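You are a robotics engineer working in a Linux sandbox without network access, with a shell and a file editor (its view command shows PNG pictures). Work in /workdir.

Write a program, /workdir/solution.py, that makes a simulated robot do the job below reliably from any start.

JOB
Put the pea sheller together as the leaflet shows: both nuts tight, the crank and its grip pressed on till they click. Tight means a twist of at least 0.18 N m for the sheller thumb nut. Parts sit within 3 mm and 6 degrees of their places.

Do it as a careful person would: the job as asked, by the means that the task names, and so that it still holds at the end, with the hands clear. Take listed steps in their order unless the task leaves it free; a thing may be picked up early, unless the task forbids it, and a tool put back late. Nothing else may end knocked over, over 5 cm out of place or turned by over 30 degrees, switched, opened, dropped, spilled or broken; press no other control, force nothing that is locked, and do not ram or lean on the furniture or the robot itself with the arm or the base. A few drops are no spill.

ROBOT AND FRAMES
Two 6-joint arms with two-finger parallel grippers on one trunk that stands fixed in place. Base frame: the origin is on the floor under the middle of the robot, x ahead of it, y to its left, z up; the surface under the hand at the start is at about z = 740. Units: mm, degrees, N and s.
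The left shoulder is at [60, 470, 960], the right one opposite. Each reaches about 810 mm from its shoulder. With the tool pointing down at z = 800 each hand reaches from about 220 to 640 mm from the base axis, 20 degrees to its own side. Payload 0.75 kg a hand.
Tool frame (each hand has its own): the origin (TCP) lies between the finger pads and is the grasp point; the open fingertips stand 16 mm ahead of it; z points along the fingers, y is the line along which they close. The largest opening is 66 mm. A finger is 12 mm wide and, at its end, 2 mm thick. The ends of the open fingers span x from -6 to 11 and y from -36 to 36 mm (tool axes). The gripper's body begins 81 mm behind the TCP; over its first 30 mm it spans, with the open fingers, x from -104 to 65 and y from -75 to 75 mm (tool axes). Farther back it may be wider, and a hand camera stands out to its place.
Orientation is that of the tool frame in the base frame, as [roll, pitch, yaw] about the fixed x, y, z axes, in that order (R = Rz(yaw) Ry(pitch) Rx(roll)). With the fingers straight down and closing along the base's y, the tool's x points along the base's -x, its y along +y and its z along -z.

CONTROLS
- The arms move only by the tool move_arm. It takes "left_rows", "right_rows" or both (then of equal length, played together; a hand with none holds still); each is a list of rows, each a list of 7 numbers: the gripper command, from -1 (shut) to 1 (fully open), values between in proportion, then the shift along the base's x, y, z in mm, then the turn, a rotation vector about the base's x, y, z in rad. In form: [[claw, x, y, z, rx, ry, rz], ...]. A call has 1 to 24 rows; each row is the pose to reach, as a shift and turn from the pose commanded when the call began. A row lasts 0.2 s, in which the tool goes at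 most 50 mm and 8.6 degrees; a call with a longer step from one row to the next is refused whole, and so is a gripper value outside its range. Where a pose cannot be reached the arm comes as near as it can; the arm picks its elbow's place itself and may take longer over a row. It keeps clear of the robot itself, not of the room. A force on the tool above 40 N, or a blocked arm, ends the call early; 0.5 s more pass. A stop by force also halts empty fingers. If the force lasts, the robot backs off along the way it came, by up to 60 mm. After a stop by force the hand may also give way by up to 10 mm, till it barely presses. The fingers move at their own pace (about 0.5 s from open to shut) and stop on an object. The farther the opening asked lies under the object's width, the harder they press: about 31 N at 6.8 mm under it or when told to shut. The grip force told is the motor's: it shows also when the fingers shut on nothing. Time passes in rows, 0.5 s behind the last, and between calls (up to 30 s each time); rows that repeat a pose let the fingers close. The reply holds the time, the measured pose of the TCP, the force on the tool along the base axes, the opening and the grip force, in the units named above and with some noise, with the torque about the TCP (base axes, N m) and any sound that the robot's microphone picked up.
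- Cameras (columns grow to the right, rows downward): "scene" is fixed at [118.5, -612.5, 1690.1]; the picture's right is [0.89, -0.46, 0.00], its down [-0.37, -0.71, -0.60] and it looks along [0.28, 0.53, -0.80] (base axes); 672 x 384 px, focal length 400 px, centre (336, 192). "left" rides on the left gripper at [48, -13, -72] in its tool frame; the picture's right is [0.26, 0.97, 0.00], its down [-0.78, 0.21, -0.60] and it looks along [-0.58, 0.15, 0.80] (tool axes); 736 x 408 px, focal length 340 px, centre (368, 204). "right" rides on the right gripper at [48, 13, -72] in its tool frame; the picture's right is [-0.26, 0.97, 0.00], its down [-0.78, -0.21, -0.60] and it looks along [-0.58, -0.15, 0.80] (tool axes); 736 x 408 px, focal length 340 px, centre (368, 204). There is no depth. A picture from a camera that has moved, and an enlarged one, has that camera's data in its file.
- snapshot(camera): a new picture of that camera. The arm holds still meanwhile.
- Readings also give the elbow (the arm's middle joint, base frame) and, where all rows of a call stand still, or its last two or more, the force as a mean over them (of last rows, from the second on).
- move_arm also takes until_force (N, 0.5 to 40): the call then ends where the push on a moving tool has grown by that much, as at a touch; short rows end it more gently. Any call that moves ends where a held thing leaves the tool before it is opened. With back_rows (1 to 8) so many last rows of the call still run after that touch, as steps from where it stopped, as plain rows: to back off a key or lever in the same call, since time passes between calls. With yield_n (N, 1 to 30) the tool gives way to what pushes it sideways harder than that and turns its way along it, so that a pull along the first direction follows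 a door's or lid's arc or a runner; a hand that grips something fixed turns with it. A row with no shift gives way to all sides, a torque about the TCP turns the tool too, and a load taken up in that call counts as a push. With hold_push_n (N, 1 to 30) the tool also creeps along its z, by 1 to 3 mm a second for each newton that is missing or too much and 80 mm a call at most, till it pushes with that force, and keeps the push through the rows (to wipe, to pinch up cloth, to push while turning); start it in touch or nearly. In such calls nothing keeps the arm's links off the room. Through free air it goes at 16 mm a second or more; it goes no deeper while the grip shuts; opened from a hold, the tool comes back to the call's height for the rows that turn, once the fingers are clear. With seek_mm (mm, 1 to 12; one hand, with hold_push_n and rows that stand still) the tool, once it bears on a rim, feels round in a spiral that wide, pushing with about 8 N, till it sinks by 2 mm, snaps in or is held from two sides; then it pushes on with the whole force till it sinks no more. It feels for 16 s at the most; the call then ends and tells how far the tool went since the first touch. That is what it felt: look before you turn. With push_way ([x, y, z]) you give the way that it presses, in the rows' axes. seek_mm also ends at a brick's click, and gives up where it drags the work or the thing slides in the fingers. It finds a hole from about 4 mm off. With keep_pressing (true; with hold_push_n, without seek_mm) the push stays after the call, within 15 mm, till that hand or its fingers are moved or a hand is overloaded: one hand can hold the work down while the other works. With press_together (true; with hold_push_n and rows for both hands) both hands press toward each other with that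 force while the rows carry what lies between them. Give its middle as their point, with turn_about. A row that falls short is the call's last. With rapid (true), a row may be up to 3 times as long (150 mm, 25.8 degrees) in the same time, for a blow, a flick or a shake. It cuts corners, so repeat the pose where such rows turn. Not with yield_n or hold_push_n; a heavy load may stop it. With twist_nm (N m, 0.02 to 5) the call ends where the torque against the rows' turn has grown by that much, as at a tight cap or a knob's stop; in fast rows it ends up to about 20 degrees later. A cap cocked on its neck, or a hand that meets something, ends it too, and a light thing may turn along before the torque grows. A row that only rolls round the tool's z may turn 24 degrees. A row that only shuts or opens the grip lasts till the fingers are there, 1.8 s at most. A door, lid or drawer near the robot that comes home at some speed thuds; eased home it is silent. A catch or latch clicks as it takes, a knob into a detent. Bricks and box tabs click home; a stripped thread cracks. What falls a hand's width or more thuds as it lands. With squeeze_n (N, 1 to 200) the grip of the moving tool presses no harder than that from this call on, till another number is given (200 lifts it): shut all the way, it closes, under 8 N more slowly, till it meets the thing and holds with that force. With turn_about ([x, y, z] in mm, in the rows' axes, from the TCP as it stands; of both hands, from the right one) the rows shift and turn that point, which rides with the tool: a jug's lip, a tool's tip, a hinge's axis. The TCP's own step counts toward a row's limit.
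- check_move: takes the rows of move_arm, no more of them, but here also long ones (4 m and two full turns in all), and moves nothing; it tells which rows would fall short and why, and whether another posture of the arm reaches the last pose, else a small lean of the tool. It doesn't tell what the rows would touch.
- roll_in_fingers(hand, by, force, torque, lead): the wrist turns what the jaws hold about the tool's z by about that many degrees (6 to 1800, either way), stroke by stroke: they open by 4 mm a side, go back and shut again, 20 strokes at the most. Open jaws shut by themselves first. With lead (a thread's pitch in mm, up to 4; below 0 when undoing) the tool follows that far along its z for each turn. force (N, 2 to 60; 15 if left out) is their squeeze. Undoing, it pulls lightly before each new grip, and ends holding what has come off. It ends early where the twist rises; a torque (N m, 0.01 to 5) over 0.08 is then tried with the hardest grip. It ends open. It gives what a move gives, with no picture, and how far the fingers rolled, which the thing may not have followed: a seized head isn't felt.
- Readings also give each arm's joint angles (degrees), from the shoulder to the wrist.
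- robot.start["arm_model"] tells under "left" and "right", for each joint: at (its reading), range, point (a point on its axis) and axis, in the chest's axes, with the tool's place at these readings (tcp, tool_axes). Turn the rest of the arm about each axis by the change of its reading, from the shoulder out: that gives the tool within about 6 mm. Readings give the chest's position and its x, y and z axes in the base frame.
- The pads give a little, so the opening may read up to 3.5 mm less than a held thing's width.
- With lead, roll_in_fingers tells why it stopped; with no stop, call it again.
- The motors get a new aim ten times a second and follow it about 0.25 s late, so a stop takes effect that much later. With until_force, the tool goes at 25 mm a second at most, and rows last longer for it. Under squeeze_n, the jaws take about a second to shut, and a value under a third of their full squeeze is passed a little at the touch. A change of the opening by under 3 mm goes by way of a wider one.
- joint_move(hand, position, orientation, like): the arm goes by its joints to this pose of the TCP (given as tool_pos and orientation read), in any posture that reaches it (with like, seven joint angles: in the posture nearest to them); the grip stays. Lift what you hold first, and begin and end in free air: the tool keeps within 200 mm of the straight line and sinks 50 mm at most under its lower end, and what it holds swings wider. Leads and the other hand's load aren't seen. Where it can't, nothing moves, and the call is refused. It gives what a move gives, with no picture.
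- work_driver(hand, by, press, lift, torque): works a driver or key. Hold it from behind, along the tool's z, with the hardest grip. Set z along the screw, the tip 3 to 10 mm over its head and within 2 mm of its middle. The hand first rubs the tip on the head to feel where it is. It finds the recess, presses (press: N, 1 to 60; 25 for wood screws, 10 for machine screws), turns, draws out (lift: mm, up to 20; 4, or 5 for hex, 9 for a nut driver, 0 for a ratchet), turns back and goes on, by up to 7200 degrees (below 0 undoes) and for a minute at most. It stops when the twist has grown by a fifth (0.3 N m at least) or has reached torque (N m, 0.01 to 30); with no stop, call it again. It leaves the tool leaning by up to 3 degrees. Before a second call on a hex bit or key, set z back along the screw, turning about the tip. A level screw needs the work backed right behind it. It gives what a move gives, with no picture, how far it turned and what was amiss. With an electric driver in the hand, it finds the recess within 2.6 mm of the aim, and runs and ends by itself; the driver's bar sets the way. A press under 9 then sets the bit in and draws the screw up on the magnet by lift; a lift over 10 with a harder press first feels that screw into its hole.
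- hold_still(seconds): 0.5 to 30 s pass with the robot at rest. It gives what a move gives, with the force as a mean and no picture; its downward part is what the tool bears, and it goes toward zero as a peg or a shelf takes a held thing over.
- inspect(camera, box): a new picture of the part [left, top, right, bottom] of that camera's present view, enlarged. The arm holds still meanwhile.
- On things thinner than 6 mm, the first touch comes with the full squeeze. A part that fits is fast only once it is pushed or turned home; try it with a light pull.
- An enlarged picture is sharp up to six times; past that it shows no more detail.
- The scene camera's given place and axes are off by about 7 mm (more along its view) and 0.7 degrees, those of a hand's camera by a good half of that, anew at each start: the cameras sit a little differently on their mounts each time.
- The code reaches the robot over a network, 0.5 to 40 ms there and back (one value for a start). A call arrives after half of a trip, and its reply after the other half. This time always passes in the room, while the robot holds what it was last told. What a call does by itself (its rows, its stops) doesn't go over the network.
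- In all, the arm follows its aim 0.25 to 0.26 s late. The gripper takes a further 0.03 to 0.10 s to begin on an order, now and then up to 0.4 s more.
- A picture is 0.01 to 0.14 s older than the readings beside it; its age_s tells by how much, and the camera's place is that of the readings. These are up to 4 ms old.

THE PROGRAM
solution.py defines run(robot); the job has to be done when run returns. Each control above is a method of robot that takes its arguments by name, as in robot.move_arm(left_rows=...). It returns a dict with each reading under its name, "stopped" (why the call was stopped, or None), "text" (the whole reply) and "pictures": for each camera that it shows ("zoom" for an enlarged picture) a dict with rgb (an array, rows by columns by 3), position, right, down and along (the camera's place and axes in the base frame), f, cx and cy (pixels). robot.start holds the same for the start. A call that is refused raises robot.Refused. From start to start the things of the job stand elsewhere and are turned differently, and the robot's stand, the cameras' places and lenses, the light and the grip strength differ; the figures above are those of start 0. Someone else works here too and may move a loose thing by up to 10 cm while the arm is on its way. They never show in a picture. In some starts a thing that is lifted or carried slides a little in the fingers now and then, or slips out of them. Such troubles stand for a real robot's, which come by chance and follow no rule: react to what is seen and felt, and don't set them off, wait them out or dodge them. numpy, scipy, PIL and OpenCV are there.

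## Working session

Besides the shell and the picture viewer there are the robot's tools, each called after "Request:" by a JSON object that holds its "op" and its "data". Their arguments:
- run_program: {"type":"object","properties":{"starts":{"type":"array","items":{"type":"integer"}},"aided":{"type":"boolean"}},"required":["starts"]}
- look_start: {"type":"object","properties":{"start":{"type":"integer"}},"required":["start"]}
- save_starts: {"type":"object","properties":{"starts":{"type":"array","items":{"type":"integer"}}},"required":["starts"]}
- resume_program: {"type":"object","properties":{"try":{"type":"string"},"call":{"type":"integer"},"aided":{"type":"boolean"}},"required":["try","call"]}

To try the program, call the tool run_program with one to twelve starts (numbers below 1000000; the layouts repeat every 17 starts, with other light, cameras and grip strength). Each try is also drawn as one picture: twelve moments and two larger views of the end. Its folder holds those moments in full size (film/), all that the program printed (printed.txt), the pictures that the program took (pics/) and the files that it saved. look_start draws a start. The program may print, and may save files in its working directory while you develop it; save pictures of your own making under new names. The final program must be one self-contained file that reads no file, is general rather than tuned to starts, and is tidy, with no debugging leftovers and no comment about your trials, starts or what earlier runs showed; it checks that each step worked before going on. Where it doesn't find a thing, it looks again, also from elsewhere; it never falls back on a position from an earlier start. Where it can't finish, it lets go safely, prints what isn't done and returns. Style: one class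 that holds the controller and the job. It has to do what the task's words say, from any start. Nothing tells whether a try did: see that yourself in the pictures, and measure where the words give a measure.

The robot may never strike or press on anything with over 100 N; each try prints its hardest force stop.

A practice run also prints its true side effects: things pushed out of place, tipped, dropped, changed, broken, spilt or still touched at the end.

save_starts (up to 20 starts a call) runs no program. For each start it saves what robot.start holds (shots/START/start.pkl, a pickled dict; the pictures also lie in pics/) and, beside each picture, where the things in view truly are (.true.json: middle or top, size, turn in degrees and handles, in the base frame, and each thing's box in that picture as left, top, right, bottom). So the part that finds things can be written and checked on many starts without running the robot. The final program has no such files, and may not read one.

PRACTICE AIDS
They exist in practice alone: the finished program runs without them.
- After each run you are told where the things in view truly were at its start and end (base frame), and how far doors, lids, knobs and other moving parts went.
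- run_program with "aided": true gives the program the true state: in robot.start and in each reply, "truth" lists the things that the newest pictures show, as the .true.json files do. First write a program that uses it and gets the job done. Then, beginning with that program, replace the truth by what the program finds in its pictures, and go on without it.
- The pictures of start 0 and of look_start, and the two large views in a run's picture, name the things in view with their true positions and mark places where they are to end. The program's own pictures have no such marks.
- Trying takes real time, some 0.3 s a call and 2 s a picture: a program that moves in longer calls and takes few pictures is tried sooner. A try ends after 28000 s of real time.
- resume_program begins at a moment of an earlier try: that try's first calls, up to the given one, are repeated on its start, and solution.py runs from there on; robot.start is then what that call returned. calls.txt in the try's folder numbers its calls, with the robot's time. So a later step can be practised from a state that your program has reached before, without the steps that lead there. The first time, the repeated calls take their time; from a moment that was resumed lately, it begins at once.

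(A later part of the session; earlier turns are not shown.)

```bash
cd /workdir; cat src/g_find.py
```

```text
    # ------------------------------------------------------------ telling how a part lies

    def ground(self, points, inset=0.0):
        """The height of the table, or of a board on it, under points."""
        boards = [place for name, (_, place) in self.furniture.items() if name.endswith("board")]
        return self.table + 9 * sum((np.abs(points - place[:3, 3])[..., :2] + inset < (160, 135)).all(-1) for place in boards)

    def guesses(self, kind, view, point, evidence, reach, leaning):
        """The poses near a point whose outlines suit the evidence best, lying flat or leaning."""
        small = kind.shape.radius < 45
        ups = kind.leanings(55 if small else 16, 18 if small else 15) if leaning and not kind.vague else kind.ups
        places = [pose(point - r @ kind.shape.centre, r) for r in kind.attitudes(ups, 15 if small else 10)]
        result = []
        for score, place in view.match(kind.shape, places, evidence, reach) if places else ():
            centre = apply(place, kind.shape.centre)
            height = centre[2] - apply(place, kind.shape.corners)[:, 2].min()
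            result.append((score, shifted(place, view.on_level(view.project(centre), self.table + 5 + height) - centre)))
        return result

    def judge(self, kind, view, place, evidence, others, reach=None):
        """Fits a pose to one picture; a pose that sinks into the ground counts for less."""
        loose = spread(8, 5 + 0.05 * kind.shape.radius)
        if kind.vague:
            upward = unit(place[2, :3] * (Z if abs(place[2, 2]) > 0.7 else X + Y))
            place = place @ pose(kind.shape.centre, swing(upward, place[2, :3])) @ pose(-kind.shape.centre)
            loose[:3, :3] *= np.outer(upward, upward) + 0.005 * np.eye(3)
        fit = view.fit(kind.shape, place, loose, others, reach=reach or 1.5 + 0.06 * kind.shape.radius, rounds=12)
        outline = max(view.match(kind.shape, [fit.pose], evidence, 0, 40)[0][0], 0)
        corners = apply(fit.pose, kind.shape.corners)
        tolerance = 2 + (0.01 + kind.shape.size_doubt) * (view.eye[2] - self.table)
        outline /= 1 + max((self.ground(corners, 8) - corners[:, 2]).max() / tolerance - 1, 0) ** 2
        depth = np.r_[0, 0, 0, 0.02 * apply(inv(fit.pose), view.eye)]
        covariance = np.linalg.inv(np.linalg.inv(loose) + fit.information) + spread(0.3, 0.2) + np.outer(depth, depth)
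        return Thing(kind, fit.pose, covariance, view, np.sqrt(fit.score * outline), (fit.score - 0.3) * fit.length * outline ** 2)

    def recognise(self, kinds, view, point, others=(), reach=None):
        """Ways in which a part of those kinds could lie near a point, the likeliest first."""
        evidence = {kind: view.evidence(kind.paints, others) for kind in kinds}
        found = []
        for leaning in (False, True)[:2 - all(kind.vague for kind in kinds)]:
            guesses = {kind: self.guesses(kind, view, point, evidence[kind], reach or 0.6 * kind.shape.radius, leaning)
                       for kind in kinds}
            least = max([0.4] + [0.82 * guessed[0][0] for guessed in guesses.values() if guessed])
            found += [self.judge(kind, view, place, evidence[kind], others)
                      for kind in kinds for score, place in guesses[kind][:12] if score > least]
            if not found:
                return []
            best = max(found, key=lambda thing: thing.merit)
            kinds = [best.kind]
            if best.kind.shape.radius > 45 and best.merit > 0.7:
                break
        return sorted((thing for thing in found if thing.kind is best.kind), key=lambda thing: -thing.support)

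    def examine(self, thing, view):
        """Looks for a part where it should lie, and weighs what is found against its last picture."""
        kind, others = thing.kind, self.bodies([thing])
        others += [body for body in self.screens(thing)[len(others):] if not view.unhidden(thing.corners, [body], False).all()]
        evidence, earlier = view.evidence(kind.paints, others), thing.view
        start = view.match(kind.shape, [thing.pose], evidence, 10, 40)[0][1]
        found = [self.judge(kind, view, start, evidence, others), *self.recognise([kind], view, thing.centre, others)[:4]]
        found = [new for new in found if new.merit > 0.5]
        if earlier is not None and found:
            evidence = earlier.evidence(kind.paints, others)
            for new in found:
                rays = unit([new.centre - view.eye, earlier.eye - thing.centre]).T
                along = np.linalg.solve(rays.T @ rays + 0.01 * np.eye(2), rays.T @ (thing.centre - new.centre))[0]
                old = self.judge(kind, earlier, shifted(new.pose, np.clip(along, -15, 15) * rays[:, 0]), evidence, others)
                if old.merit > 0.5 and np.linalg.norm(old.centre - new.centre) < 20:
                    new.absorb(old.pose, old.covariance + spread(0.5, 1.2))
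                    new.support, new.sightings = new.support + old.support, 2
        if found:
            vars(thing).update(vars(max(found, key=lambda new: new.support)))
            self.rest(thing)
        return bool(found)

    def rest(self, thing):
        """Uses the knowledge that a loose part lies on the table or on a board."""
        if "leaflet" not in self.furniture:
            return
        lowest = thing.corners[thing.corners[:, 2].argmin()]
        tilt = min(angle(thing.pose[:3, :3] @ twin[:3, :3] @ up, Z) for twin in thing.kind.twins for up in thing.kind.ups)
        level = min(self.ground(thing.centre), self.ground(lowest) if tilt > 2.5 else np.inf)
        gap = level - lowest[2] + 2 * (thing.kind in (GREEN_ROLLER, CREAM_ROLLER))
        upward = np.r_[0, 0, 0, thing.pose[2, :3]]
        variance = upward @ thing.covariance @ upward + 0.7 ** 2
        if gap ** 2 < 9 * variance:
            gain = thing.covariance @ upward / variance
            thing.pose, thing.covariance = nudge(thing.pose, gain * gap), thing.covariance - variance * np.outer(gain, gain)

    def close_up(self, arm, thing):
        return self.look(arm, thing.centre, 1.6 * thing.shape.radius + 45)

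    # ------------------------------------------------------------ surveying the table

    def missing(self):
        kinds = [thing.kind for thing in self.things]
        return [kind for kind in dict.fromkeys(KIT) if kinds.count(kind) < KIT.count(kind)]

    def scan(self, arm, view):
        """Looks closely at each patch of paint that no known thing explains, and at things seen only once."""
        for thing in [thing for thing in self.things if thing.sightings < 2 and thing.seat is None]:
            if (view.shows(thing.corners, self.bodies([thing])).mean() > 0.9 and view.scale(thing.centre) > 0.6
                    and (thing.view is None or angle(thing.view.eye - thing.centre, view.eye - thing.centre) > 15)
                    and not self.examine(thing, self.close_up(arm, thing))):
                self.things.remove(thing)
        known = len(self.things)
        for paint, point, extent in view.blobs(self.bodies(), self.table + 14):
            kinds = [kind for kind in dict.fromkeys(KIT) if kind.paints[0] == paint and 0.7 < extent / kind.shape.radius < 3.2]
            if (kinds and view.scale(point) > 0.55 and (point[:2] > self.top[0] - 10).all() and (point[:2] < self.top[1]).all()
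                    and view.unhidden(point[None] - 12 * unit(point - view.eye) - 14 * Z, self.bodies()[known:])[0]
                    and not any(thing.shape.distance(apply(inv(thing.pose), [point]))[0] < 8 for thing in self.things)):
                found = self.recognise(kinds, self.look(arm, point, 1.3 * extent + 50), point, self.bodies())
                if found and found[0].merit > 0.55:
                    self.things.append(found[0])
                    self.rest(found[0])

    def spot_frame(self, view):
        """The pose of the frame as one picture has it, searched for with no knowledge of it; or None."""
        evidence, fits = view.evidence(FRAME.paints, ()), [Fit(None)]
        for paint, point, extent in view.blobs((), self.table + 70, 0.2):
            for depth in (0.9, 0.95, 1, 1.05, 1.1) if paint == "blue" and extent > 120 else ():
                centre = view.eye + depth * (point - view.eye)
                places = [pose(centre - r @ FRAME.shape.centre, r) for r in FRAME.attitudes([Z], 5)]
                for _, place in view.match(FRAME.shape, places, evidence, 70, 30)[:3]:
                    fits.append(view.fit(FRAME.shape, place, spread(5, 30), reach=12, rounds=21))
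        best = max(fits, key=lambda fit: fit.score)
        if best.score < 0.36:
            return None
        return best.pose @ FRAME.twins[int(self.frame is not None and best.pose[:3, 0] @ self.frame[:3, 0] < 0)]

    def find_frame(self, arm):
        """Finds the frame where it was last seen or else afresh, trying several viewpoints."""
        last = [] if self.frame is None else [self.frame[:2, 3]]
        for x, y in last + [(470, 70), (420, 180), (420, -40), (560, 70), (350, 70)]:
            posture = self.lookout(arm, np.array([x, y, self.table]), 380, 25, -40 * arm.side)
            if posture is not None:
                self.travel(arm, posture)
                view, others = self.look(arm), self.bodies([FRAME])
                if last:
                    self.doubt_frame(1, 3)
                    if self.sight_frame(arm, view, others) is not None:
                        return
                seen = self.spot_frame(view)
                if seen is not None:
                    self.frame = pose((*seen[:2, 3], self.table), turn(Z, heading(seen[:3, 0])))
                    self.doubt_frame(5, 30)
                    if self.sight_frame(arm, view, self.bodies([FRAME]), seen) is not None:
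                        return
        raise Setback("the frame wasn't found")

    def study_frame(self, arm):
        """Calibrates an arm on the frame from several sides; tells how much better the studs fit than turned about."""
        shape, sightings, agreement = Shape(studs(), 1.0), 0, 0.0
        for azimuth, slant in ((-40, 30), (-100, 35), (30, 30), (170, 15), (-70, 20), (0, 20), (-140, 25), (-30, 45)):
            posture = self.lookout(arm, apply(self.frame, (0, 0, 60)), 290, slant, azimuth * arm.side)
            if posture is None or sightings == 4:
                continue
            self.travel(arm, posture)
            view = self.look(arm)
            if self.sight_frame(arm, view, guess=self.spot_frame(view) if sightings == 0 else None) is not None:
                sightings += 1
                if sightings > 2:
                    view = self.look(arm, apply(self.frame, (0, 0, 150)), 130)
                    scores = [view.fit(shape, self.frame @ twin, spread(0.3, 1)).score for twin in FRAME.twins]
                    agreement += scores[0] - scores[1]
        if sightings < 3:
            raise Setback("the %s camera didn't see the frame well" % arm.name)
        return agreement

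    def sweep_table(self, arm, cells, seen, times, azimuth=None, searching=False):
        """Looks over the cells on an arm's side till each has been seen that often; gives the pictures."""
        near = np.linalg.norm(cells[:, None] - cells, axis=2)
        ours = (cells[:, 1] - 40) * arm.side > 0
        views = []
        while True:
            gain = (near < 140) @ (np.maximum(times - seen, 0) ** 2 * ours) * (seen < times) * ours
            if gain.max() < (2 if searching else 5) or searching and not self.missing():
                return views
            target = gain.argmax()
            seen[near[target] < 45] += 1
            posture = self.lookout(arm, cells[target], 370, 20 if azimuth is None else 30, azimuth)
            if posture is not None:
                self.travel(arm, posture)
                views.append(self.look(arm))
                self.scan(arm, views[-1])
                if searching:
                    self.weed()
                seen += views[-1].shows(cells + 15 * Z, self.bodies()[-1:], 25) & (np.linalg.norm(cells - views[-1].eye, axis=1) < 560)

    def cells(self):
        """Points all over the table, but for those under the frame and the leaflet."""
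        xs, ys = (np.arange(low + 15, high, 35) for low, high in self.top.T)
        cells = np.array([(x, y, self.table) for x in xs for y in ys])
        for shape, place in [(FRAME.shape, self.frame), *([self.furniture["leaflet"]] if "leaflet" in self.furniture else [])]:
            cells = cells[shape.distance(apply(inv(place), cells + Z)) > 0]
        return cells

    def mosaic(self, views, xs, ys, height):
        """The colours on a level, put together from several pictures; NaN where none shows them."""
        points = np.stack([*np.meshgrid(xs, ys, indexing="ij"), np.full((len(xs), len(ys)), height)], -1)
        total = np.zeros(points.shape)
        for view in views:
            free = ~view.covered([(FRAME.shape, self.frame)], 3)
            layers = np.dstack([chroma(view.rgb) - view.wood, np.ones_like(free)]).astype(np.float32) * free[..., None]
            nearness = (300 / np.linalg.norm(points - view.eye, axis=2)) ** 8
            total += cv2.remap(layers, view.project(points).astype(np.float32), None, cv2.INTER_NEAREST) * nearness[..., None]
        return np.where(total[..., 2:] > 1e-5, total[..., :2] / (total[..., 2:] + 1e-12), np.nan)

    @staticmethod
    def lay(values, length, width, yaw=0.0):
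        """For each 2 mm cell, how much higher the values are inside than outside the near edge and
        the sides of a rectangle whose near edge is centred there."""
        half = int(max(length, width / 2) / 2) + 25
        grid = 2.0 * np.stack(np.mgrid[-half:half + 1, -half:half + 1], -1) @ turn(Z, yaw)[:2, :2]
        depth = np.minimum(grid[..., 0], width / 2 - np.abs(grid[..., 1]))
        template = np.clip(depth, -1, 1) * (np.abs(depth) < 16) * (grid[..., 0] < length)
        known = np.isfinite(values).astype(np.float32)
        inside, outside = (np.maximum(sign * template, 0).astype(np.float32) for sign in (1, -1))
        means = [cv2.filter2D(np.nan_to_num(values).astype(np.float32), -1, band, borderType=cv2.BORDER_CONSTANT)
                 / (cv2.filter2D(known, -1, band, borderType=cv2.BORDER_CONSTANT) + 0.1 * band.sum()) for band in (inside, outside)]
        return means[0] - means[1]

    @staticmethod
    def step(places, profile, low, high):
        """Where between low and high a profile rises most."""
        rise = np.convolve(profile, np.repeat([1.0, -1.0], 6), "same")
        return places[np.where((places > low) & (places < high), np.nan_to_num(rise), -9).argmax()] - 1

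    def map_furniture(self, views):
        """Finds the two boards, the table's edges and the leaflet; a wall runs along the left edge."""
        xs, ys = np.arange(150, 860, 2.0), np.arange(-850, 950, 2.0)
        u, v = self.mosaic(views, xs, ys, self.table + 9).transpose(2, 0, 1)
        pale = self.lay(np.where((np.abs(u) < 0.13) & (np.abs(v) < 0.13), -u, np.nan), 300, 270)
        sides = [np.where(np.outer((xs > 260) & (xs < 420), np.abs(ys - self.frame[1, 3] - 300 * arm.side) < 160), pale, -1)
                 for arm in self.arms]
        row = sum(side.max(1) for side in sides).argmax()
        boards = [np.array([xs[row] + 160, ys[side[row].argmax()], self.table]) for side in sides]
        for arm, board in zip(self.arms, boards):
            self.furniture[arm.name + " board"], self.furniture[arm.name + " rim"] = (BOARD, pose(board)), (BOARD_RIM, pose(board))
        middle = np.mean(boards, axis=0)
        u, v = self.mosaic(views, xs, ys, self.table).transpose(2, 0, 1)
        redness = np.ma.masked_invalid(np.clip(u, -0.2, 0.1))
        rows = redness[:, np.abs(ys - middle[1]) < 550].mean(1).filled(np.nan)
        columns = redness[np.abs(xs - middle[0]) < 160].mean(0).filled(np.nan)
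        near = self.step(xs, rows, middle[0] - 280, middle[0] - 175)
        right = self.step(ys, columns, boards[1][1] - 520, boards[1][1] - 200)
        left = self.step(ys, -columns, boards[0][1] + 200, boards[0][1] + 520)
        self.top = np.array([(near, right), (middle[0] + 300, left)])
        self.furniture["wall"] = (self.furniture["wall"][0], pose((0, left, 0)))
        allowed = np.outer(xs > middle[0] + 120, np.abs(ys - middle[1]) < 250)
        scores = {yaw: self.lay(-np.clip(v, -0.25, 0), 40, 422, yaw) * allowed for yaw in np.arange(-20, 21, 1.0)}
        yaw = max(scores, key=lambda yaw: scores[yaw].max())
        row, column = np.unravel_index(scores[yaw].argmax(), u.shape)
        self.furniture["leaflet"] = (LEAFLET, pose((xs[row], ys[column], self.table), turn(Z, yaw)))
        self.furniture["unknown"] = (Shape(box((middle[0] + 280, 1100), (-800, 800), (700, 810)), 100), pose())

    def weed(self):
        """Forgets what can't be a part: things off the table or in the leaflet, and the worst of too many."""
        shape, place = self.furniture["leaflet"]
        kept = []
        for thing in sorted(self.things, key=lambda thing: (thing.seat is None, -thing.merit - 0.2 * thing.sightings)):
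            if (thing.seat is not None or (thing.centre[:2] > self.top[0]).all() and (thing.centre[:2] < self.top[1]).all()
                    and shape.distance(apply(inv(place), [thing.centre]))[0] > 0
                    and [other.kind for other in kept].count(thing.kind) < KIT.count(thing.kind)):
                kept.append(thing)
        self.things = kept

    def search(self):
        """Looks where parts got lost and then over the table, from a new side each round, till none is missing."""
        haunts, self.haunts = self.haunts, []
        for azimuth, point in itertools.product((None, 60, -60), haunts):
            arm = self.arms[int(point[1] < 40)]
            if self.missing() or any(thing.sightings < 2 and np.linalg.norm(thing.centre - point) < 150
                                     for thing in self.things if thing.seat is None):
                self.park(self.other(arm))
                posture = self.lookout(arm, point, 340, 20 if azimuth is None else 30, azimuth)
                if posture is not None:
                    self.travel(arm, posture)
                    self.scan(arm, self.look(arm))
                    self.weed()
        cells = self.cells()
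        for azimuth in (None, 60, -60, 150):
            seen = np.zeros(len(cells))
            for arm in self.arms:
                if self.missing():
                    self.park(self.other(arm))
                    self.sweep_table(arm, cells, seen, 1, azimuth, searching=True)

    def survey(self):
        """Calibrates both arms and finds the frame, the furniture and the parts."""
        left, right = self.arms
        for arm in self.arms:
            self.calibrate_mount(arm, self.view(arm, self.robot.start["pictures"][arm.name]))
        self.park(right)
        self.find_frame(left)
        agreement = self.study_frame(left)
        self.park(left)
        if agreement + self.study_frame(right) < 0:
            about = np.eye(36)
            about[30:, 30:] = adjoint(FRAME.twins[1])
            self.frame, self.doubt = self.frame @ FRAME.twins[1], about @ self.doubt @ about.T
        cells = self.cells()
        middling = np.abs(cells[:, 1] - self.frame[1, 3])
        seen = 1.0 * (cells[:, 0] > 650) * (1 + (middling < 150)) + (middling > 520) + (cells[:, 0] < 280)
        views = self.sweep_table(right, cells, seen, 2)
        self.park(right)
        views += self.sweep_table(left, cells, seen, 2)
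        self.map_furniture(views)
        self.weed()
        for thing in self.things:
            self.rest(thing)
            if thing.kind in (GREEN_ROLLER, CREAM_ROLLER):
                self.furniture[thing.kind.name + " cradles"] = (CRADLES, pose(thing.pose[:3, 3], turn(Z, heading(thing.pose[:3, 2]) + 90)))
        self.search()
```

```bash
cd /workdir; cat src/h_grasp.py src/i_handle.py
```

```text
    # ------------------------------------------------------------ choosing grasps

    @staticmethod
    def strain(arm, tools):
        """How awkward each tool pose is for an arm (infinite if it won't do), and the joint angles."""
        joints = np.full(tools.shape[:-2] + (6,), np.nan)
        downward = tools[..., 2, 2] < -0.3
        joints[downward] = arm.inverse(tools[downward])
        slack, bend = arm.slack(joints), np.abs(joints[..., 4])
        tilt = np.degrees(np.arccos(np.clip(-tools[..., 2, 2], -1, 1)))
        costs = (tilt / 35) ** 2 + np.maximum(18 - slack, 0) / 6 + np.maximum(25 - bend, 0) / 6
        return np.where((slack > 1) & (bend > 7), costs, np.inf), joints

    def rate(self, arm, thing, tools, width, exit, gap, tightest=0.0):
        """The cost of pinching a part with each tool pose, coming and going both empty and with the part."""
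        costs, joints = self.strain(arm, tools)
        least = np.full(len(tools), 6.0)
        opened = min(width + 2 * gap, OPENING)
        for back, share, opening in ((0, 0, opened), (15, 0, opened), (STANDOFF, 0, opened), (0, 0.4, width), (0, 1, width)):
            live = np.flatnonzero(np.isfinite(costs))
            more, moved = self.strain(arm, pose(share * exit) @ tools[live] @ pose((0, 0, -back)))
            costs[live] = np.where(np.abs(moved - joints[live]).max(1) < 45, np.maximum(costs[live], more), np.inf)
            moved, live = moved[np.isfinite(costs[live])], live[np.isfinite(costs[live])]
            least[live] = np.minimum(least[live], self.clearance(arm, moved, opening, [thing], alone=True, enough=6))
            costs[least < tightest] = np.inf
        return costs + (6 - least) ** 3 / 30

    def options(self, arm, thing, place, exit=30 * Z, gap=4.0, allowed=True):
        """For each of a part's grasps, the least cost of using it at a place, and the tool pose for that."""
        grasps = thing.kind.grasps
        tools = place @ thing.kind.twins @ np.array([grasp.tool for grasp in grasps])[:, None]
        widths, costs = np.array([grasp.width for grasp in grasps]), np.full(tools.shape[:2], np.inf)
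        for width in np.unique(widths):
            rows = (widths == width) & allowed
            costs[rows] = self.rate(arm, thing, tools[rows].reshape(-1, 4, 4), width, exit, gap).reshape(-1, tools.shape[1])
        turning = np.einsum("ij,cnij->cn", arm.tool[:3, :3], tools[..., :3, :3])
        costs += 0.15 * (3 - turning)
        return costs.min(1), tools[np.arange(len(tools)), costs.argmin(1)]

    def exit(self, seat):
        """The shift that takes a part from its seat to where it is lined up."""
        return -self.frame[:3, :3] @ seat.way * seat.lift

    def seat_costs(self, thing, seat):
        """For each arm, the cost of setting a part in its seat with each grasp."""
        ways = np.array([grasp.tool[:3, 2] for grasp in thing.kind.grasps])
        allowed = True
        if thing.kind is NUT:
            allowed = (ways[:, 2] < -0.999) & np.array([grasp.cost == 0 for grasp in NUT.grasps])
        elif thing.kind in (CRANK, GRIP):
            allowed = ways[:, 2] < -0.45
        return {arm: self.options(arm, thing, self.frame @ seat.place, self.exit(seat), 2.5, allowed)[0] for arm in self.arms}

    def spots(self, thing, up, keep_out=()):
        """Some poses in which a part could be put down on level ground, clear of everything; most near the frame."""
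        shape, middle = thing.shape, np.mean([self.furniture[arm.name + " board"][1][:3, 3] for arm in self.arms], axis=0)
        random = np.random.default_rng(round(self.reply["t"]))
        rotations = random.choice(thing.kind.attitudes([up], 15), 3000)
        centres = np.c_[random.uniform(self.top[0, 0] + 35, middle[0] + 125, 3000),
                        middle[1] + 430 * random.uniform(-1, 1, 3000) * random.uniform(0.3, 1, 3000), np.zeros(3000)]
        points = (shape.points[::1 + len(shape.points) // 60] - shape.centre) @ np.swapaxes(rotations, 1, 2) + centres[:, None]
        levels = self.ground(np.concatenate([points + (x, y, 0) for x in (-7, 7) for y in (-7, 7)], 1))
        lift = np.outer(levels[:, 0] - ((shape.corners - shape.centre) @ up).min(), Z)
        around = self.bodies([thing]) + [body for name, body in self.furniture.items() if "board" not in name]
        free = ((np.ptp(levels, axis=1) == 0) & (points[..., 0].min(1) > self.top[0, 0] + 20)
                & (self.room(points + lift[:, None], np.zeros(points.shape[1]), around + list(keep_out), 16) >= 16))
        return np.array([pose(centre - rotation @ shape.centre, rotation)
                         for centre, rotation in zip((centres + lift)[free], rotations[free])][:2000 // max(len(thing.kind.twins), 4)])

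    def rough_costs(self, arm, kind, places, costs):
        """For each place, the least of costs plus strain over the grasps, with no regard to clearance."""
        tools = np.array([grasp.tool for grasp in kind.grasps])
        upright = (places[0] @ kind.twins @ tools[:, None])[..., 2, 2].min(1) < -0.6
        least = np.full(len(places), np.inf)
        for k in [k for k in np.argsort(costs) if upright[k] and np.isfinite(costs[k])][:50]:
            least = np.minimum(least, costs[k] + self.strain(arm, places[:, None] @ kind.twins @ tools[k])[0].min(1))
        return least

    def plan(self, thing, goal=None, keep_out=(), patience=4.0):
        """The next move of a part: arm, grasp, tool pose to take it, and a spot to put it down, if any.

        Goal holds the costs at the seat.  The part is put down on the way only if that saves more than patience."""
        thing.square()
        kind, goal, plans = thing.kind, goal or {}, []
        base = np.array([grasp.cost for grasp in kind.grasps])
        picks = {arm: self.options(arm, thing, thing.pose) for arm in self.arms}
        righting = np.array([(kind.twins @ grasp.tool)[:, :3, 2] @ kind.ups[0] for grasp in kind.grasps]).min(1) < -0.7

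        def offer(arm, costs, spot=None):
            totals = base + picks[arm][0] + costs
            plans.append((totals.min(), Plan(arm, kind.grasps[totals.argmin()], picks[arm][1][totals.argmin()], spot)))

        for arm in goal:
            offer(arm, goal[arm])
        lying = max(kind.ups, key=lambda up: ((thing.pose @ kind.twins)[:, 2, :3] @ up).max())
        for up in (kind.ups[0], lying)[:1 + (lying is not kind.ups[0])]:
            if any(cost < patience + (4 if up is kind.ups[0] else 16) for cost, _ in plans):
                break
            places = self.spots(thing, up, keep_out)
            handy = np.min([self.rough_costs(arm, kind, places, np.where(righting, base, np.inf))
                            for arm in self.arms if not goal or np.isfinite(goal[arm]).any()] + [np.full(len(places), 15)], axis=0)
            onward = 14 + handy + np.linalg.norm(places[:, :3, 3] - (self.frame if goal else thing.pose)[:3, 3], axis=1) / 60
            finish = np.min([onward] + [self.rough_costs(arm, kind, places, base + goal[arm]) for arm in goal], axis=0)
            for arm in self.arms:
                totals = self.rough_costs(arm, kind, places, base + picks[arm][0]) + finish + onward / 10
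                for k in [k for k in np.argsort(totals)[:8] if np.isfinite(totals[k])]:
                    rest = min([onward[k]] + [(base + costs + self.options(other, thing, places[k], allowed=np.isfinite(costs))[0]).min()
                                              for other, costs in goal.items()])
                    offer(arm, patience + rest + self.options(arm, thing, places[k], allowed=np.isfinite(picks[arm][0]))[0], places[k])
        cost, best = min(plans, key=lambda pair: pair[0], default=(np.inf, None))
        if not np.isfinite(cost):
            self.lose(thing, thing.centre)
            raise Setback("no grasp reaches the " + thing.kind.name)
        return best

    # ------------------------------------------------------------ taking a part and putting it down

    def overlook(self, arm, thing, tool):
        """Takes the camera, turned as in that tool pose if it can be, to where it sees the whole part."""
        camera, screens = tool @ arm.mount, self.screens(thing)
        distance = 110 + 1.8 * thing.shape.radius
        for more in (0, 40, 80):
            eye = thing.centre - camera[:3, :3] @ unit((0, -0.23, 1)) * (distance + more)
            joints = arm.inverse(pose(eye, camera[:3, :3]) @ inv(arm.mount))
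            if (arm.slack(joints) > 1 and abs(joints[4]) > 5 and self.clearance(arm, joints)[0] > 12
                    and (thing.seat is not None or self.in_sight(eye, thing.centre, screens))):
                break
        else:
            joints = self.lookout(arm, thing.centre, distance + 70, screens=screens if thing.seat is None else ())
        if joints is None:
            raise Setback("the %s can't be looked at" % thing.kind.name)
        self.travel(arm, joints)

    def lose(self, thing, point):
        """Forgets where a part lies, but notes where to look for it first."""
        self.things.remove(thing)
        self.haunts.append(np.r_[point[:2], self.table])

    def prepare(self, thing, **wishes):
        """Plans a part's next move, and plans it again on a close look with the hand that is to take it."""
        plan = self.plan(thing, **wishes)
        for _ in range(3):
            arm, before = plan.arm, thing.centre
            self.park(self.other(arm))
            self.fingers(arm, OPENING)
            self.overlook(arm, thing, plan.tool)
            if not self.examine(thing, self.close_up(arm, thing)):
                self.lose(thing, before)
                raise Setback("the %s isn't where it was" % thing.kind.name)
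            plan = self.plan(thing, **wishes)
            if plan.arm is arm and np.linalg.norm(thing.centre - before) < 15:
                return plan
        self.park(self.other(plan.arm))
        return plan

    def reach_in(self, arm, tool):
        """Takes the open fingers the last way to a tool pose; tells whether they got there."""
        self.straight(arm, tool @ pose((0, 0, -22)), 0.3)
        self.settle(arm, tool @ pose((0, 0, -22)), way=tool[:3, 2], across=1.2, along=3, degrees=2)
        self.straight(arm, tool, 0.15, free=False)
        return (np.linalg.norm((arm.tool - tool)[:3, 3]) < 7.5
                and self.settle(arm, tool, across=1.5, along=1.2, degrees=2.5, tries=4))

    def back_off(self, arm):
        self.straight(arm, arm.tool @ pose((0, 0, -STANDOFF)), 0.25, free=False)

    def pick(self, thing, plan):
        arm, tool, width = plan.arm, plan.tool, plan.grasp.width
        joints = arm.inverse(tool)
        gap = next((gap for gap in (7, 5.5) if self.clearance(arm, joints, width + 2 * gap, [thing], True)[0] > 3), 4)
        self.fingers(arm, width + 2 * gap)
        self.travel(arm, arm.inverse(tool @ pose((0, 0, -STANDOFF)), joints[3]))
        hold = inv(tool) @ thing.pose
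        view = self.close_up(arm, thing)
        fit = view.fit(thing.shape, thing.pose, thing.covariance + spread(0.5, 0.8), self.screens(thing))
        if fit.length > 40 and fit.score < 0.3:
            raise Setback("the %s has moved" % thing.kind.name)
        if fit.score > 0.45:
            ray = thing.centre - view.eye
            thing.pose = shifted(fit.pose, 0.5 * ray * (thing.centre - apply(fit.pose, thing.shape.centre))[2] / ray[2])
        tool = thing.pose @ inv(hold)
        if not self.reach_in(arm, tool):
            self.back_off(arm)
            raise Setback("the fingers met something on the way to the " + thing.kind.name)
        arm.hold = inv(nudge(np.eye(4), offset(tool, arm.tool) * (0, 1, 0, 1, 0, 1))) @ hold
        self.fingers(arm, 0)
        if abs(arm.width + 0.8 - width) > min(3.5, 0.6 * width):
            self.fingers(arm, width + 2 * gap)
            self.back_off(arm)
            raise Setback("the fingers didn't close on the %s as they should" % thing.kind.name)
        arm.load, arm.pinched = thing, arm.width
        self.straight(arm, shifted(tool, 30 * Z), 0.25, free=False)

    def gauge(self, arm):
        """Measures how the part sits in the fingers, in which it may have slid or turned."""
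        thing, pad = arm.load, pose((3.5, 0, 10))
        self.check_load(arm)
        thing.pose = arm.tool @ arm.hold
        view = self.close_up(arm, thing)
        tool = view.fingers[0][1]
        about, firm = adjoint(inv(arm.hold) @ pad), 0.25 if thing.kind.vague else 1
        snug, slid = (about @ spread(firm * np.array(degrees), mm) @ about.T
                      for degrees, mm in (((1.2, 3, 1.5), (1.2, 0.4, 1.2)), ((1.5, 8, 2), (3, 0.4, 3))))
        best = first = view.fit(thing.shape, tool @ arm.hold, snug, rounds=12)
        for enough, turns in ((0.75, (0, -12, 12)), (0.45, (-25, 25, -40, 40, -55, 55))):
            for x, z, degrees in itertools.product((0, -4, 4), (0, -4, 4, 8), turns) if best.score < enough else ():
                fit = view.fit(thing.shape, tool @ pad @ pose((x, 0, z), turn(Y, firm * degrees)) @ inv(pad) @ arm.hold, slid)
                if fit.score > max(best.score, first.score + 0.1) and fit.length > 0.5 * first.length:
                    best = fit
        if best.score < 0.3:
            raise Setback("the %s isn't seen in the fingers as it should be" % thing.kind.name)
        arm.hold = inv(tool) @ best.pose
        return best

    def check_load(self, arm):
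        """Notices by the opening that the part has slipped out."""
        if arm.width < max(0.4 * arm.pinched, arm.pinched - 12):
            thing, arm.load = arm.load, None
            self.lose(thing, arm.tool[:3, 3])
            raise Setback("the %s has left the fingers" % thing.kind.name)

    def bring(self, arm, place, exit, gap):
        """Carries the load to where it is lined up with a place; gives the twin that it is to take there."""
        thing = arm.load
        costs = self.rate(arm, thing, place @ thing.kind.twins @ inv(arm.hold), arm.width, exit, gap, -1.5)
        if not np.isfinite(costs).any():
            raise Setback("as it is held, the %s can't be set down there" % thing.kind.name)
        twin = thing.kind.twins[costs.argmin()]
        self.travel(arm, arm.inverse(shifted(place @ twin @ inv(arm.hold), exit)), 0.8)
        self.check_load(arm)
        return twin

    def push(self, arm, tool, way, most):
        """Moves to a tool pose and, where the hand falls short, aims up to most mm beyond; gives what is lacking."""
        self.straight(arm, tool, 0.12, free=False)
        beyond = 0.0
        while (short := (tool - arm.tool)[:3, 3] @ way) > 1 and beyond < most:
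            beyond = min(beyond + max(short, 2), most)
            self.follow(arm, arm.inverse(shifted(tool, beyond * way), arm.joints[3]), 0.12, free=False)
        return short

    def release(self, arm, gap):
        thing = arm.load
        self.check_load(arm)
        self.relax(arm)
        thing.pose, thing.covariance, thing.view = arm.tool @ arm.hold, spread(3, 2), None
        arm.load = None
        self.fingers(arm, arm.width + 1 + 2 * gap)
        self.back_off(arm)

    def put_down(self, arm, place):
        self.gauge(arm)
        twin = self.bring(arm, place, 30 * Z, 4)
        self.gauge(arm)
        tool = place @ twin @ inv(arm.hold)
        self.straight(arm, shifted(tool, 8 * Z), 0.3)
        self.settle(arm, shifted(tool, 8 * Z), across=2.5, along=2, degrees=2, tries=3)
        if self.push(arm, shifted(tool, -1.0 * Z), -Z, 2) > 6:
            self.straight(arm, shifted(tool, 30 * Z), 0.25, free=False)
            raise Setback("something lies where the %s was to go" % arm.load.kind.name)
        self.release(arm, 4)

    def set_aside(self, arm):
        """Puts the load down wherever that is easiest; if it can't be measured in the hand, by feel."""
        thing = arm.load
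        for up in thing.kind.ups:
            try:
                self.gauge(arm)
                places = self.spots(thing, up)
                costs = self.strain(arm, places[:, None] @ thing.kind.twins @ inv(arm.hold))[0].min(1)
                costs += np.linalg.norm(places[:, :3, 3] - arm.tool[:3, 3], axis=1) / 150
                for place in places[np.argsort(costs)[:12]]:
                    if np.isfinite(self.rate(arm, thing, place @ thing.kind.twins @ inv(arm.hold), arm.width, 30 * Z, 4)).any():
                        return self.put_down(arm, place)
            except Setback:
                if arm.load is None:
                    return
        cells = self.cells()
        cells = cells[(cells[:, 0] > self.top[0, 0] + 60) & (np.abs(cells[:, 1] - self.frame[1, 3]) < 450)]
        tools = np.array([pose(cell + Z * (thing.shape.radius + 50), np.diag([-1., 1, -1])) for cell in cells])
        space = self.room(cells[:, None] + 15 * Z, np.zeros(1), self.bodies() + [self.furniture[arm.name + " rim"]], 100)
        tool = tools[np.argmin(self.strain(arm, tools)[0] - space / 5)]
        self.travel(arm, arm.inverse(tool))
        for height in np.arange(tool[2, 3], self.ground(tool[:3, 3]) + 15, -6):
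            if self.push(arm, shifted(tool, (height - tool[2, 3]) * Z), -Z, 2) > 3.5:
                break
        self.release(arm, 8)
        self.lose(thing, tool[:3, 3])

    # ------------------------------------------------------------ setting a part in its seat

    def feed(self, arm, tool, way, stages):
        """Moves the load to so many mm before a tool pose, stage by stage, circling lightly wherever it bears."""
        around = swing(Z, way)
        for left in stages:
            goal = shifted(tool, -way * left)
            short, last = self.push(arm, goal, way, 2), left < 0 and len(stages) > 1
            for radius in (2,) if last else (2, 3, 4):
                if short > 2.8:
                    circle = [shifted(goal, way + around @ turn(Z, a) @ X * radius) for a in range(0, 361, 30)]
                    self.follow(arm, arm.inverse(np.array(circle + [goal]), arm.joints[3]), 0.15, free=False)
                    short = (goal - arm.tool)[:3, 3] @ way
            self.check_load(arm)
            if short > (5.5 if last else 2.8):
                return False
        return True

    def insert(self, arm, seat, stages):
        """Lines the load up with its seat, as one camera sees both, and feeds it in; gives the tool pose that seats it."""
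        self.gauge(arm)
        twin = self.bring(arm, self.frame @ seat.place, self.exit(seat), 2.5)
        for attempt in range(5):
            seen = self.check_frame(arm)
            self.gauge(arm)
            tool, way = seen @ seat.place @ twin @ inv(arm.hold), seen[:3, :3] @ seat.way
            above = shifted(tool, -way * (seat.mouth + 5))
            self.straight(arm, above, 0.25)
            self.settle(arm, above, apply(arm.hold @ inv(twin), (0, 0, 0)), way, degrees=np.clip(35 / arm.load.shape.radius, 0.5, 1.2))
            if self.feed(arm, tool, way, stages):
                return tool
            self.straight(arm, shifted(tool, self.exit(seat)), 0.2, free=False)
        raise Setback("the %s won't go into its seat" % seat.kind.name)

    def misfit(self, arm, seat):
        """How the part is seen to sit: the share of its edges that agree, and how far off it is in mm and degrees."""
        thing = seat.thing
        thing.pose = self.frame @ seat.place
        self.overlook(arm, thing, arm.tool)
        place = self.check_frame(arm) @ seat.place
        view = self.close_up(arm, thing)
        fit = view.fit(thing.shape, place, spread(3, 1.5), self.bodies([thing]), reach=3, rounds=12)
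        error = offset(place, fit.pose)
        return fit.score, np.linalg.norm(error[3:]), np.degrees(np.linalg.norm(error[:3]))
```

```bash
cd /workdir; cat src/j_job.py dev/dbg.py dev/e6.py
```

```text
    # ------------------------------------------------------------ bringing the frame within reach

    def berth(self):
        """Where the frame should stand: both studs under a hand that points straight down, the crank's side free."""
        boards = [self.furniture[arm.name + " board"] for arm in self.arms]
        middle = np.mean([place[1, 3] for _, place in boards])
        facing = 90 * np.sign(heading(self.frame[:3, 0]))
        nuts = np.mean([thing.centre for thing in self.things if thing.kind is NUT] or [self.arms[0].shoulder], axis=0)
        nearer = min(self.arms, key=lambda arm: np.linalg.norm(arm.shoulder - nuts))

        def cost(place):
            studs = apply(place, [(x, 20, 0) for x in (-62, 62)])
            excess = {arm: np.maximum(np.linalg.norm((studs - arm.shoulder)[:, :2], axis=1) - 535, 0) for arm in self.arms}
            outline = apply(place, [(x, y, 5) for x, y in [*itertools.product((-85, 85), (-105, 105)), (150, 0)]])
            return (np.sum(np.min(list(excess.values()), axis=0) ** 2) / 10 + min(excess[nearer].max(), 60) + abs(place[1, 3]) / 10
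                    + 500 * (self.room(outline[None], np.zeros(5), boards)[0] < 2) + 3 * max(abs(wrapped(heading(place[:3, 0]) - facing)) - 12, 0)
                    + 30 * (place is not self.frame))

        x = max(self.top[0, 0] + 85, 345)
        return min([self.frame] + [pose((x, middle + y, self.table), turn(Z, facing)) for y in range(-75, 76, 5)], key=cost)

    def towing(self, arm, frames):
        """Ways for an arm to keep hold of a guide pin while the frame takes those poses: cost and tool poses."""
        turns = frames[:, :3, :3] @ frames[0, :3, :3].T
        tools = []
        x = 62 * arm.side * np.sign(frames[-1, 1, 0])
        for y, follows, yaw, tilt in itertools.product((-42, 42), (0, 1), range(0, 360, 20), range(-45, 46, 15)):
            rotations = (turns if follows else np.eye(3)[None]) @ turn(Z, yaw) @ turn(Y, 180 + tilt)
            tools.append(np.tile(np.eye(4), (len(frames), 1, 1)))
            tools[-1][:, :3, :3], tools[-1][:, :3, 3] = rotations, frames[:, :3] @ (x, y, 81, 1) - rotations @ (3.5, 0, 10)
        tools = np.array(tools)
        costs, joints = self.strain(arm, tools)
        costs = np.where(np.abs(np.diff(joints, axis=1)).max((1, 2)) < 15, costs.max(1), np.inf)
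        for k in (len(frames) - 1, len(frames) // 2, 0):
            self.frame, live = frames[k], np.isfinite(costs)
            costs[live] = np.maximum(costs[live], self.rate(arm, None, tools[live, k], 10, 0 * Z, 3))
        return [(costs[k], tools[k]) for k in np.argsort(costs)[:100] if np.isfinite(costs[k])]

    def tow_plan(self, goal):
        """Tool poses for both hands that slide the frame to the goal, or as far toward it as they can."""
        frames = np.array([self.frame, *self.between(self.frame, goal, 6)])
        left, right = self.arms
        while len(frames) > 2:
            pairs = itertools.product(self.towing(left, frames), self.towing(right, frames))
            for (_, ours), (_, theirs) in sorted(pairs, key=lambda pair: pair[0][0] + pair[1][0]):
                some = [0, len(frames) // 2, -1]
                if self.apart(*self.arm_balls(left, left.inverse(ours[some]), 16), right, right.inverse(theirs[some]), 16).min() > 35:
                    return frames, {left: ours, right: theirs}
            frames = frames[:len(frames) // 2 + 1]
        raise Setback("the hands can't both reach the frame")

    def tow(self, goal):
        """Slides the frame over the table with a hand on a guide pin at each side."""
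        frames, paths = self.tow_plan(goal)
        for arm, tools in paths.items():
            self.fingers(arm, 16)
            self.travel(arm, arm.inverse(tools[0] @ pose((0, 0, -STANDOFF))))
            self.reach_in(arm, self.check_frame(arm) @ inv(frames[0]) @ tools[0])
        try:
            for arm in self.arms:
                self.fingers(arm, 0)
            if any(abs(arm.width - 5.2) > 2.5 for arm in self.arms):
                raise Setback("a hand missed its pin")
            before = [apply(arm.tool, (3.5, 0, 10)) for arm in self.arms]
            self.doubt_frame(3, 6)
            self.play({arm: arm.aims(arm.inverse(tools))[0] for arm, tools in paths.items()}, 0.15)
            lags = {arm: np.clip((tools[-1] - arm.tool)[:3, 3] * (1, 1, 0), -12, 12) for arm, tools in paths.items()}
            self.play({arm: arm.aims(arm.inverse(shifted(paths[arm][-1], lag))[None])[0] for arm, lag in lags.items()}, 0.1)
            after = [apply(arm.tool, (3.5, 0, 10)) for arm in self.arms]
            rotation = turn(Z, heading(after[1] - after[0]) - heading(before[1] - before[0]))
            self.frame = pose((np.mean(after, 0) - rotation @ np.mean(before, 0)) * (1, 1, 0), rotation) @ self.frame
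        finally:
            self.relax(*self.arms)
            for arm in self.arms:
                self.fingers(arm, 16)
            for arm in self.arms:
                self.back_off(arm)
        for arm in self.arms:
            self.check_frame(arm)

    def site_frame(self):
        """Clears the frame's way and draws it to where the hands can work on it from above."""
        for _ in range(16):
            goal = self.berth()
            if np.linalg.norm(offset(self.frame, goal) * (100, 100, 100, 1, 1, 1)) < 12:
                return
            lane = [(FRAME.shape, place) for place in self.between(self.frame, goal, 25)]
            in_way = [thing for thing in self.things if thing.seat is None
                      and self.room(thing.corners[None], np.zeros(len(thing.corners)), lane)[0] < 8]
            try:
                if in_way:
                    plan = self.prepare(in_way[0], keep_out=lane)
                    self.pick(in_way[0], plan)
                    self.put_down(plan.arm, plan.spot)
                else:
                    self.tow(goal)
            except Setback as setback:
                self.recover(setback)
        raise Setback("the frame couldn't be drawn within reach")

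    # ------------------------------------------------------------ the job

    def mount(self, arm, seat):
        """Sets the load in its seat and lets go."""
        thing = arm.load
        stages = [left for left in seat.mouth - np.array([6, 13, 30, 50, 68]) if left > 3]
        self.insert(arm, seat, stages + [-0.5])
        self.release(arm, 2.5)
        thing.seat, seat.thing = seat, thing
        self.misfit(arm, seat)

    def fit_part(self, seat, moves):
        """Makes one move with a part for that seat: into the seat, or to a spot from which it can get there."""
        loose = [thing for thing in self.things if thing.kind is seat.kind and thing.seat is None]
        if not loose:
            return self.search()
        thing = min(loose, key=lambda thing: np.linalg.norm(thing.centre - (self.frame @ seat.place)[:3, 3]))
        plan = self.prepare(thing, goal=self.seat_costs(thing, seat), patience=4 + 3 * moves)
        self.pick(thing, plan)
        if plan.spot is None:
            self.mount(plan.arm, seat)
        else:
            self.put_down(plan.arm, plan.spot)

    def recover(self, setback):
        """Frees the hands, makes sure of the frame, and looks for what got lost."""
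        print("setback:", setback)
        try:
            for arm in self.arms:
                if arm.load is not None:
                    self.set_aside(arm)
            arm = min(self.arms, key=lambda arm: np.linalg.norm((arm.tool - self.frame)[:3, 3]))
            self.park(self.other(arm))
            self.fingers(arm, OPENING)
            self.find_frame(arm)
            self.search()
        except Setback as another:
            print("setback:", another)

    def install(self, seat):
        for moves in range(12):
            try:
                self.fit_part(seat, moves)
            except Setback as setback:
                self.recover(setback)
            if seat.thing is not None:
                return
        raise Setback("the %s couldn't be fitted" % seat.kind.name)
import pickle, time, traceback, sys
np.set_printoptions(precision=1,suppress=True,linewidth=200)
OUT=open('o.txt','w')
class G: calls=0; job=None
def log(*a): print(*[round(float(x),2) if isinstance(x,(float,np.floating)) else x for x in a],file=OUT,flush=True)
DEG=np.array([57.3,57.3,57.3,1,1,1])
class Counted:
    def __init__(s,r): s.r=r; s.start=r.start; s.Refused=r.Refused
    def __getattr__(s,n):
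        f=getattr(s.r,n)
        def g(**k): G.calls+=1; return f(**k)
        return g
def light(v): return dict(pic=dict(rgb=cv2.imencode('.jpg',v.rgb,[cv2.IMWRITE_JPEG_QUALITY,95,cv2.IMWRITE_JPEG_SAMPLING_FACTOR,cv2.IMWRITE_JPEG_SAMPLING_FACTOR_444])[1],f=v.f,cx=v.middle[0]+.5,cy=v.middle[1]+.5),camera=v.camera,tool=v.fingers[0][1],wood=v.wood)
MOVES=[]; SHOTS=[]
def wrap(name,after=None,before=None):
    f=getattr(PeaSheller,name)
    def g(self,*a,**k):
        x=before(self,*a,**k) if before else None
        r=f(self,*a,**k)
        if after: after(self,r,x,*a,**k)
        return r
    setattr(PeaSheller,name,g)
def now(j): return '[%d %.0fs]'%(G.calls,j.reply['t'])
def tilt(T): return round(angle(T[:3,2],Z),1)
def _f(j,r,x,arm,path,pace=1.0,free=True,**o): MOVES.append(dict(h=arm.name,q0=x[0],a0=x[1],sag=x[2],path=np.atleast_2d(path)[-2:],q1=arm.joints,a1=arm.aim.copy(),off=arm.offsets,free=free,load=arm.load.kind.name if arm.load else None,force=arm.force,t=j.reply['t'],call=G.calls))
wrap('follow',_f,lambda j,arm,*a,**k:(arm.joints,arm.aim.copy(),arm.sag.copy()))
def _l(j,v,x,arm,point=None,field=None):
    fr=sys._getframe(2); by=[]
    while fr and len(by)<3:
        if fr.f_code.co_name not in ('g','close_up'): by.append(fr.f_code.co_name)
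        fr=fr.f_back
    v.index=len(SHOTS); SHOTS.append(dict(light(v),h=arm.name,point=point,width=arm.width,t=j.reply['t'],call=G.calls,by=by,q=arm.told_joints,frame=j.frame,fits=[],hold=arm.hold,load=arm.load.kind.name if arm.load else None))
wrap('look',_l)
_fit=View.fit
NAMES={id(k.shape):k.name for k in KIT+[FRAME]}
def fit(self,shape,place,*a,**k):
    r=_fit(self,shape,place,*a,**k); G.fit=r; G.view=getattr(self,'index',None)
    if G.view is not None and G.view<len(SHOTS) and id(shape) in NAMES: SHOTS[G.view]['fits'].append((NAMES[id(shape)],place,r.pose,r.score,r.length))
    return r
View.fit=fit
def hook(name,fmt,before=None):
    if hasattr(PeaSheller,name): wrap(name,lambda j,r,x,*a,**k:log(now(j),name,*fmt(j,r,x,*a,**k)),before)
hook('prepare',lambda j,r,x,th,**k:(th.kind.name,r.arm.name,'at',th.centre,'moved',th.centre-x,'tilt',tilt(th.pose),'m',th.merit,'w',r.grasp.width,'way',r.grasp.tool[:3,2],'spot',None if r.spot is None else r.spot[:3,3],'v',len(SHOTS)-1),lambda j,th,**k:th.centre)
hook('pick',lambda j,r,x,th,p:('width',p.arm.width,'fit',G.fit.score,G.fit.length,th.centre-x,'hold-nom',offset(inv(p.arm.hold),inv(inv(p.tool)@G.pose0))*DEG),lambda j,th,p:(setattr(G,'pose0',th.pose),th.centre)[1])
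def _gd(j,arm,x):
    pad=pose((3.5,0,10)); return offset(pad,arm.hold@inv(x)@pad)*DEG
hook('gauge',lambda j,r,x,arm:(r.score,round(r.length),'d',_gd(j,arm,x),'w',arm.width,'v',len(SHOTS)-1),lambda j,arm:arm.hold)
wrap('sight_frame',lambda j,r,x,arm,*a,**k:log(now(j),'  sight',G.fit.score,round(G.fit.length),None if r is None else (offset(x,r)*DEG),'v',len(SHOTS)-1) if 'leaflet' in j.furniture else None,lambda j,*a,**k:j.frame)
if 0: hook('push',lambda j,r,x,arm,tool,way,most:('short',r,'err',(arm.tool-tool)[:3,3]@j.frame[:3,:3],offset(tool,arm.tool)[:3]*57.3,'F',arm.force,'calls',G.calls-x),lambda j,*a:G.calls)
wrap('settle',lambda j,r,x,arm,tool,spot=(0,0,10),*a,**k:log(now(j),'  settle',r,(apply(arm.tool,spot)-apply(tool,spot))@j.frame[:3,:3],offset(tool,arm.tool)[:3]*57.3,'n',G.calls-x) if arm.load or not r else None,lambda j,*a,**k:G.calls)
hook('misfit',lambda j,r,x,arm,seat:(seat.kind.name,*r,'v',len(SHOTS)-1))
hook('tow',lambda j,r,x,goal:('from',x[:3,3],heading(x[:3,0]),'goal',goal[:3,3],'got',j.frame[:3,3],heading(j.frame[:3,0])),lambda j,goal:j.frame)
def _c(j,r,x,control,**k):
    extra=[l for l in r['text'].split('\n') if not l.startswith(('left_','right_','chest','t:','truth')) and 'joints allow' not in l]
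    if extra: log(now(j),'!!',control,extra,[k for k in r if not k.startswith(('left','right','chest'))])
wrap('call',_c)
wrap('recover',before=lambda j,s:log(now(j),'SETBACK',s,'v',len(SHOTS)-1))
hook('feed',lambda j,r,x,arm,tool,way,stages:(r,(arm.tool-tool)[:3,3]@j.frame[:3,:3],offset(tool,arm.tool)[:3]*57.3,'calls',G.calls-x),lambda j,*a:G.calls)
def dump(name,x): pickle.dump(x,open(name+".pkl","wb"))
SHAPES=dict(BOARD=BOARD,BOARD_RIM=BOARD_RIM,CRADLES=CRADLES,LEAFLET=LEAFLET)
def freeze(j):
    seats=[s for st in j.steps for s in st]
    th=[dict(name=t.kind.name,pose=t.pose,cov=t.covariance,merit=t.merit,support=t.support,sightings=t.sightings,seat=seats.index(t.seat) if t.seat else None,view=getattr(t.view,'index',None),pic=light(t.view) if t.view is not None and t.seat is None else None) for t in j.things]
    arms=[{k:(j.things.index(v) if k=='load' and v is not None else v) for k,v in vars(a).items()} for a in j.arms]
    furn={k:(next((n for n,x in SHAPES.items() if x is s),None) or [p.corners for p in s.solids],T) for k,(s,T) in j.furniture.items()}
    rest={k:v for k,v in vars(j).items() if k not in('robot','arms','things','furniture','steps','reply')}
    return dict(things=th,arms=arms,furn=furn,rest=rest,calls=G.calls,t=j.reply['t'],start={k:(v if k!='pictures' else {n:dict(p,rgb=cv2.imencode('.png',p['rgb'])[1]) for n,p in v.items() if n!='scene'}) for k,v in j.robot.start.items() if k!='truth'} if G.first else None)
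def unshot(s):
    p=dict(s['pic']); p['rgb']=cv2.imdecode(p['rgb'],1); v=View(p,s['camera'],s['wood']); v.fingers=[(finger_shape(round(s.get('width',66),1)),s['tool'])]; return v
def thaw(robot,st,start):
    reply=robot.start; robot.start=dict(start,pictures={n:dict(p,rgb=cv2.imdecode(p['rgb'],1)) for n,p in start['pictures'].items()})
    j=PeaSheller(robot); vars(j).update(st['rest']); K={k.name:k for k in KIT}; seats=[s for x in j.steps for s in x]
    for t in st['things']:
        th=Thing(K[t['name']],t['pose'],t['cov'],unshot(t['pic']) if t['pic'] else None,t['merit'],t['support']); th.sightings=t['sightings']; j.things.append(th)
        if t['seat'] is not None: th.seat=seats[t['seat']]; th.seat.thing=th
    for a,d in zip(j.arms,st['arms']):
        vars(a).update(d); a.load=None if d['load'] is None else j.things[d['load']]
    j.furniture={k:(SHAPES[s] if isinstance(s,str) else Shape([Piece(c,[(c[0],c[1])]) for c in s],100),T) for k,(s,T) in st['furn'].items()}
    j.reply=dict(reply,t=st['t']); G.calls=st['calls']; return j
G.first=True; STATES={}
def mark(j,name):
    st=freeze(j)
    if G.first: STATES['start']=st['start']; G.first=False
    STATES[G.calls]=dict(st,name=name,start=None); log('=====',now(j),name,'cpu %.0f wall %.0f'%(time.process_time()-G.c0,time.time()-G.t0))
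def begin(robot,resume=None):
    G.t0,G.c0=time.time(),time.process_time(); robot=Counted(robot)
    if resume:
        S=pickle.load(open('/workdir/runs/%s/states.pkl'%resume[0],'rb')); G.job=thaw(robot,S[resume[1]],S['start']); STATES['start']=S['start']; G.first=False
    else: G.job=PeaSheller(robot)
    return G.job
def finish(j):
    mark(j,'end'); dump('shots',SHOTS); dump('moves',MOVES); dump('states',STATES)
RESUME=('015_start0',568)
def run(robot):
    j=begin(robot,RESUME)
    try:
        if not RESUME: j.survey()
        mark(j,'surveyed'); log('missing',[k.name for k in j.missing()])
        if not RESUME or j.steps[0][0].thing is None: j.site_frame()
        for step in j.steps[:8]:
            for seat in step:
                if seat.thing is None: mark(j,seat.kind.name); j.install(seat)
        mark(j,'nuts')
    except Exception: log(traceback.format_exc())
    finish(j)
```

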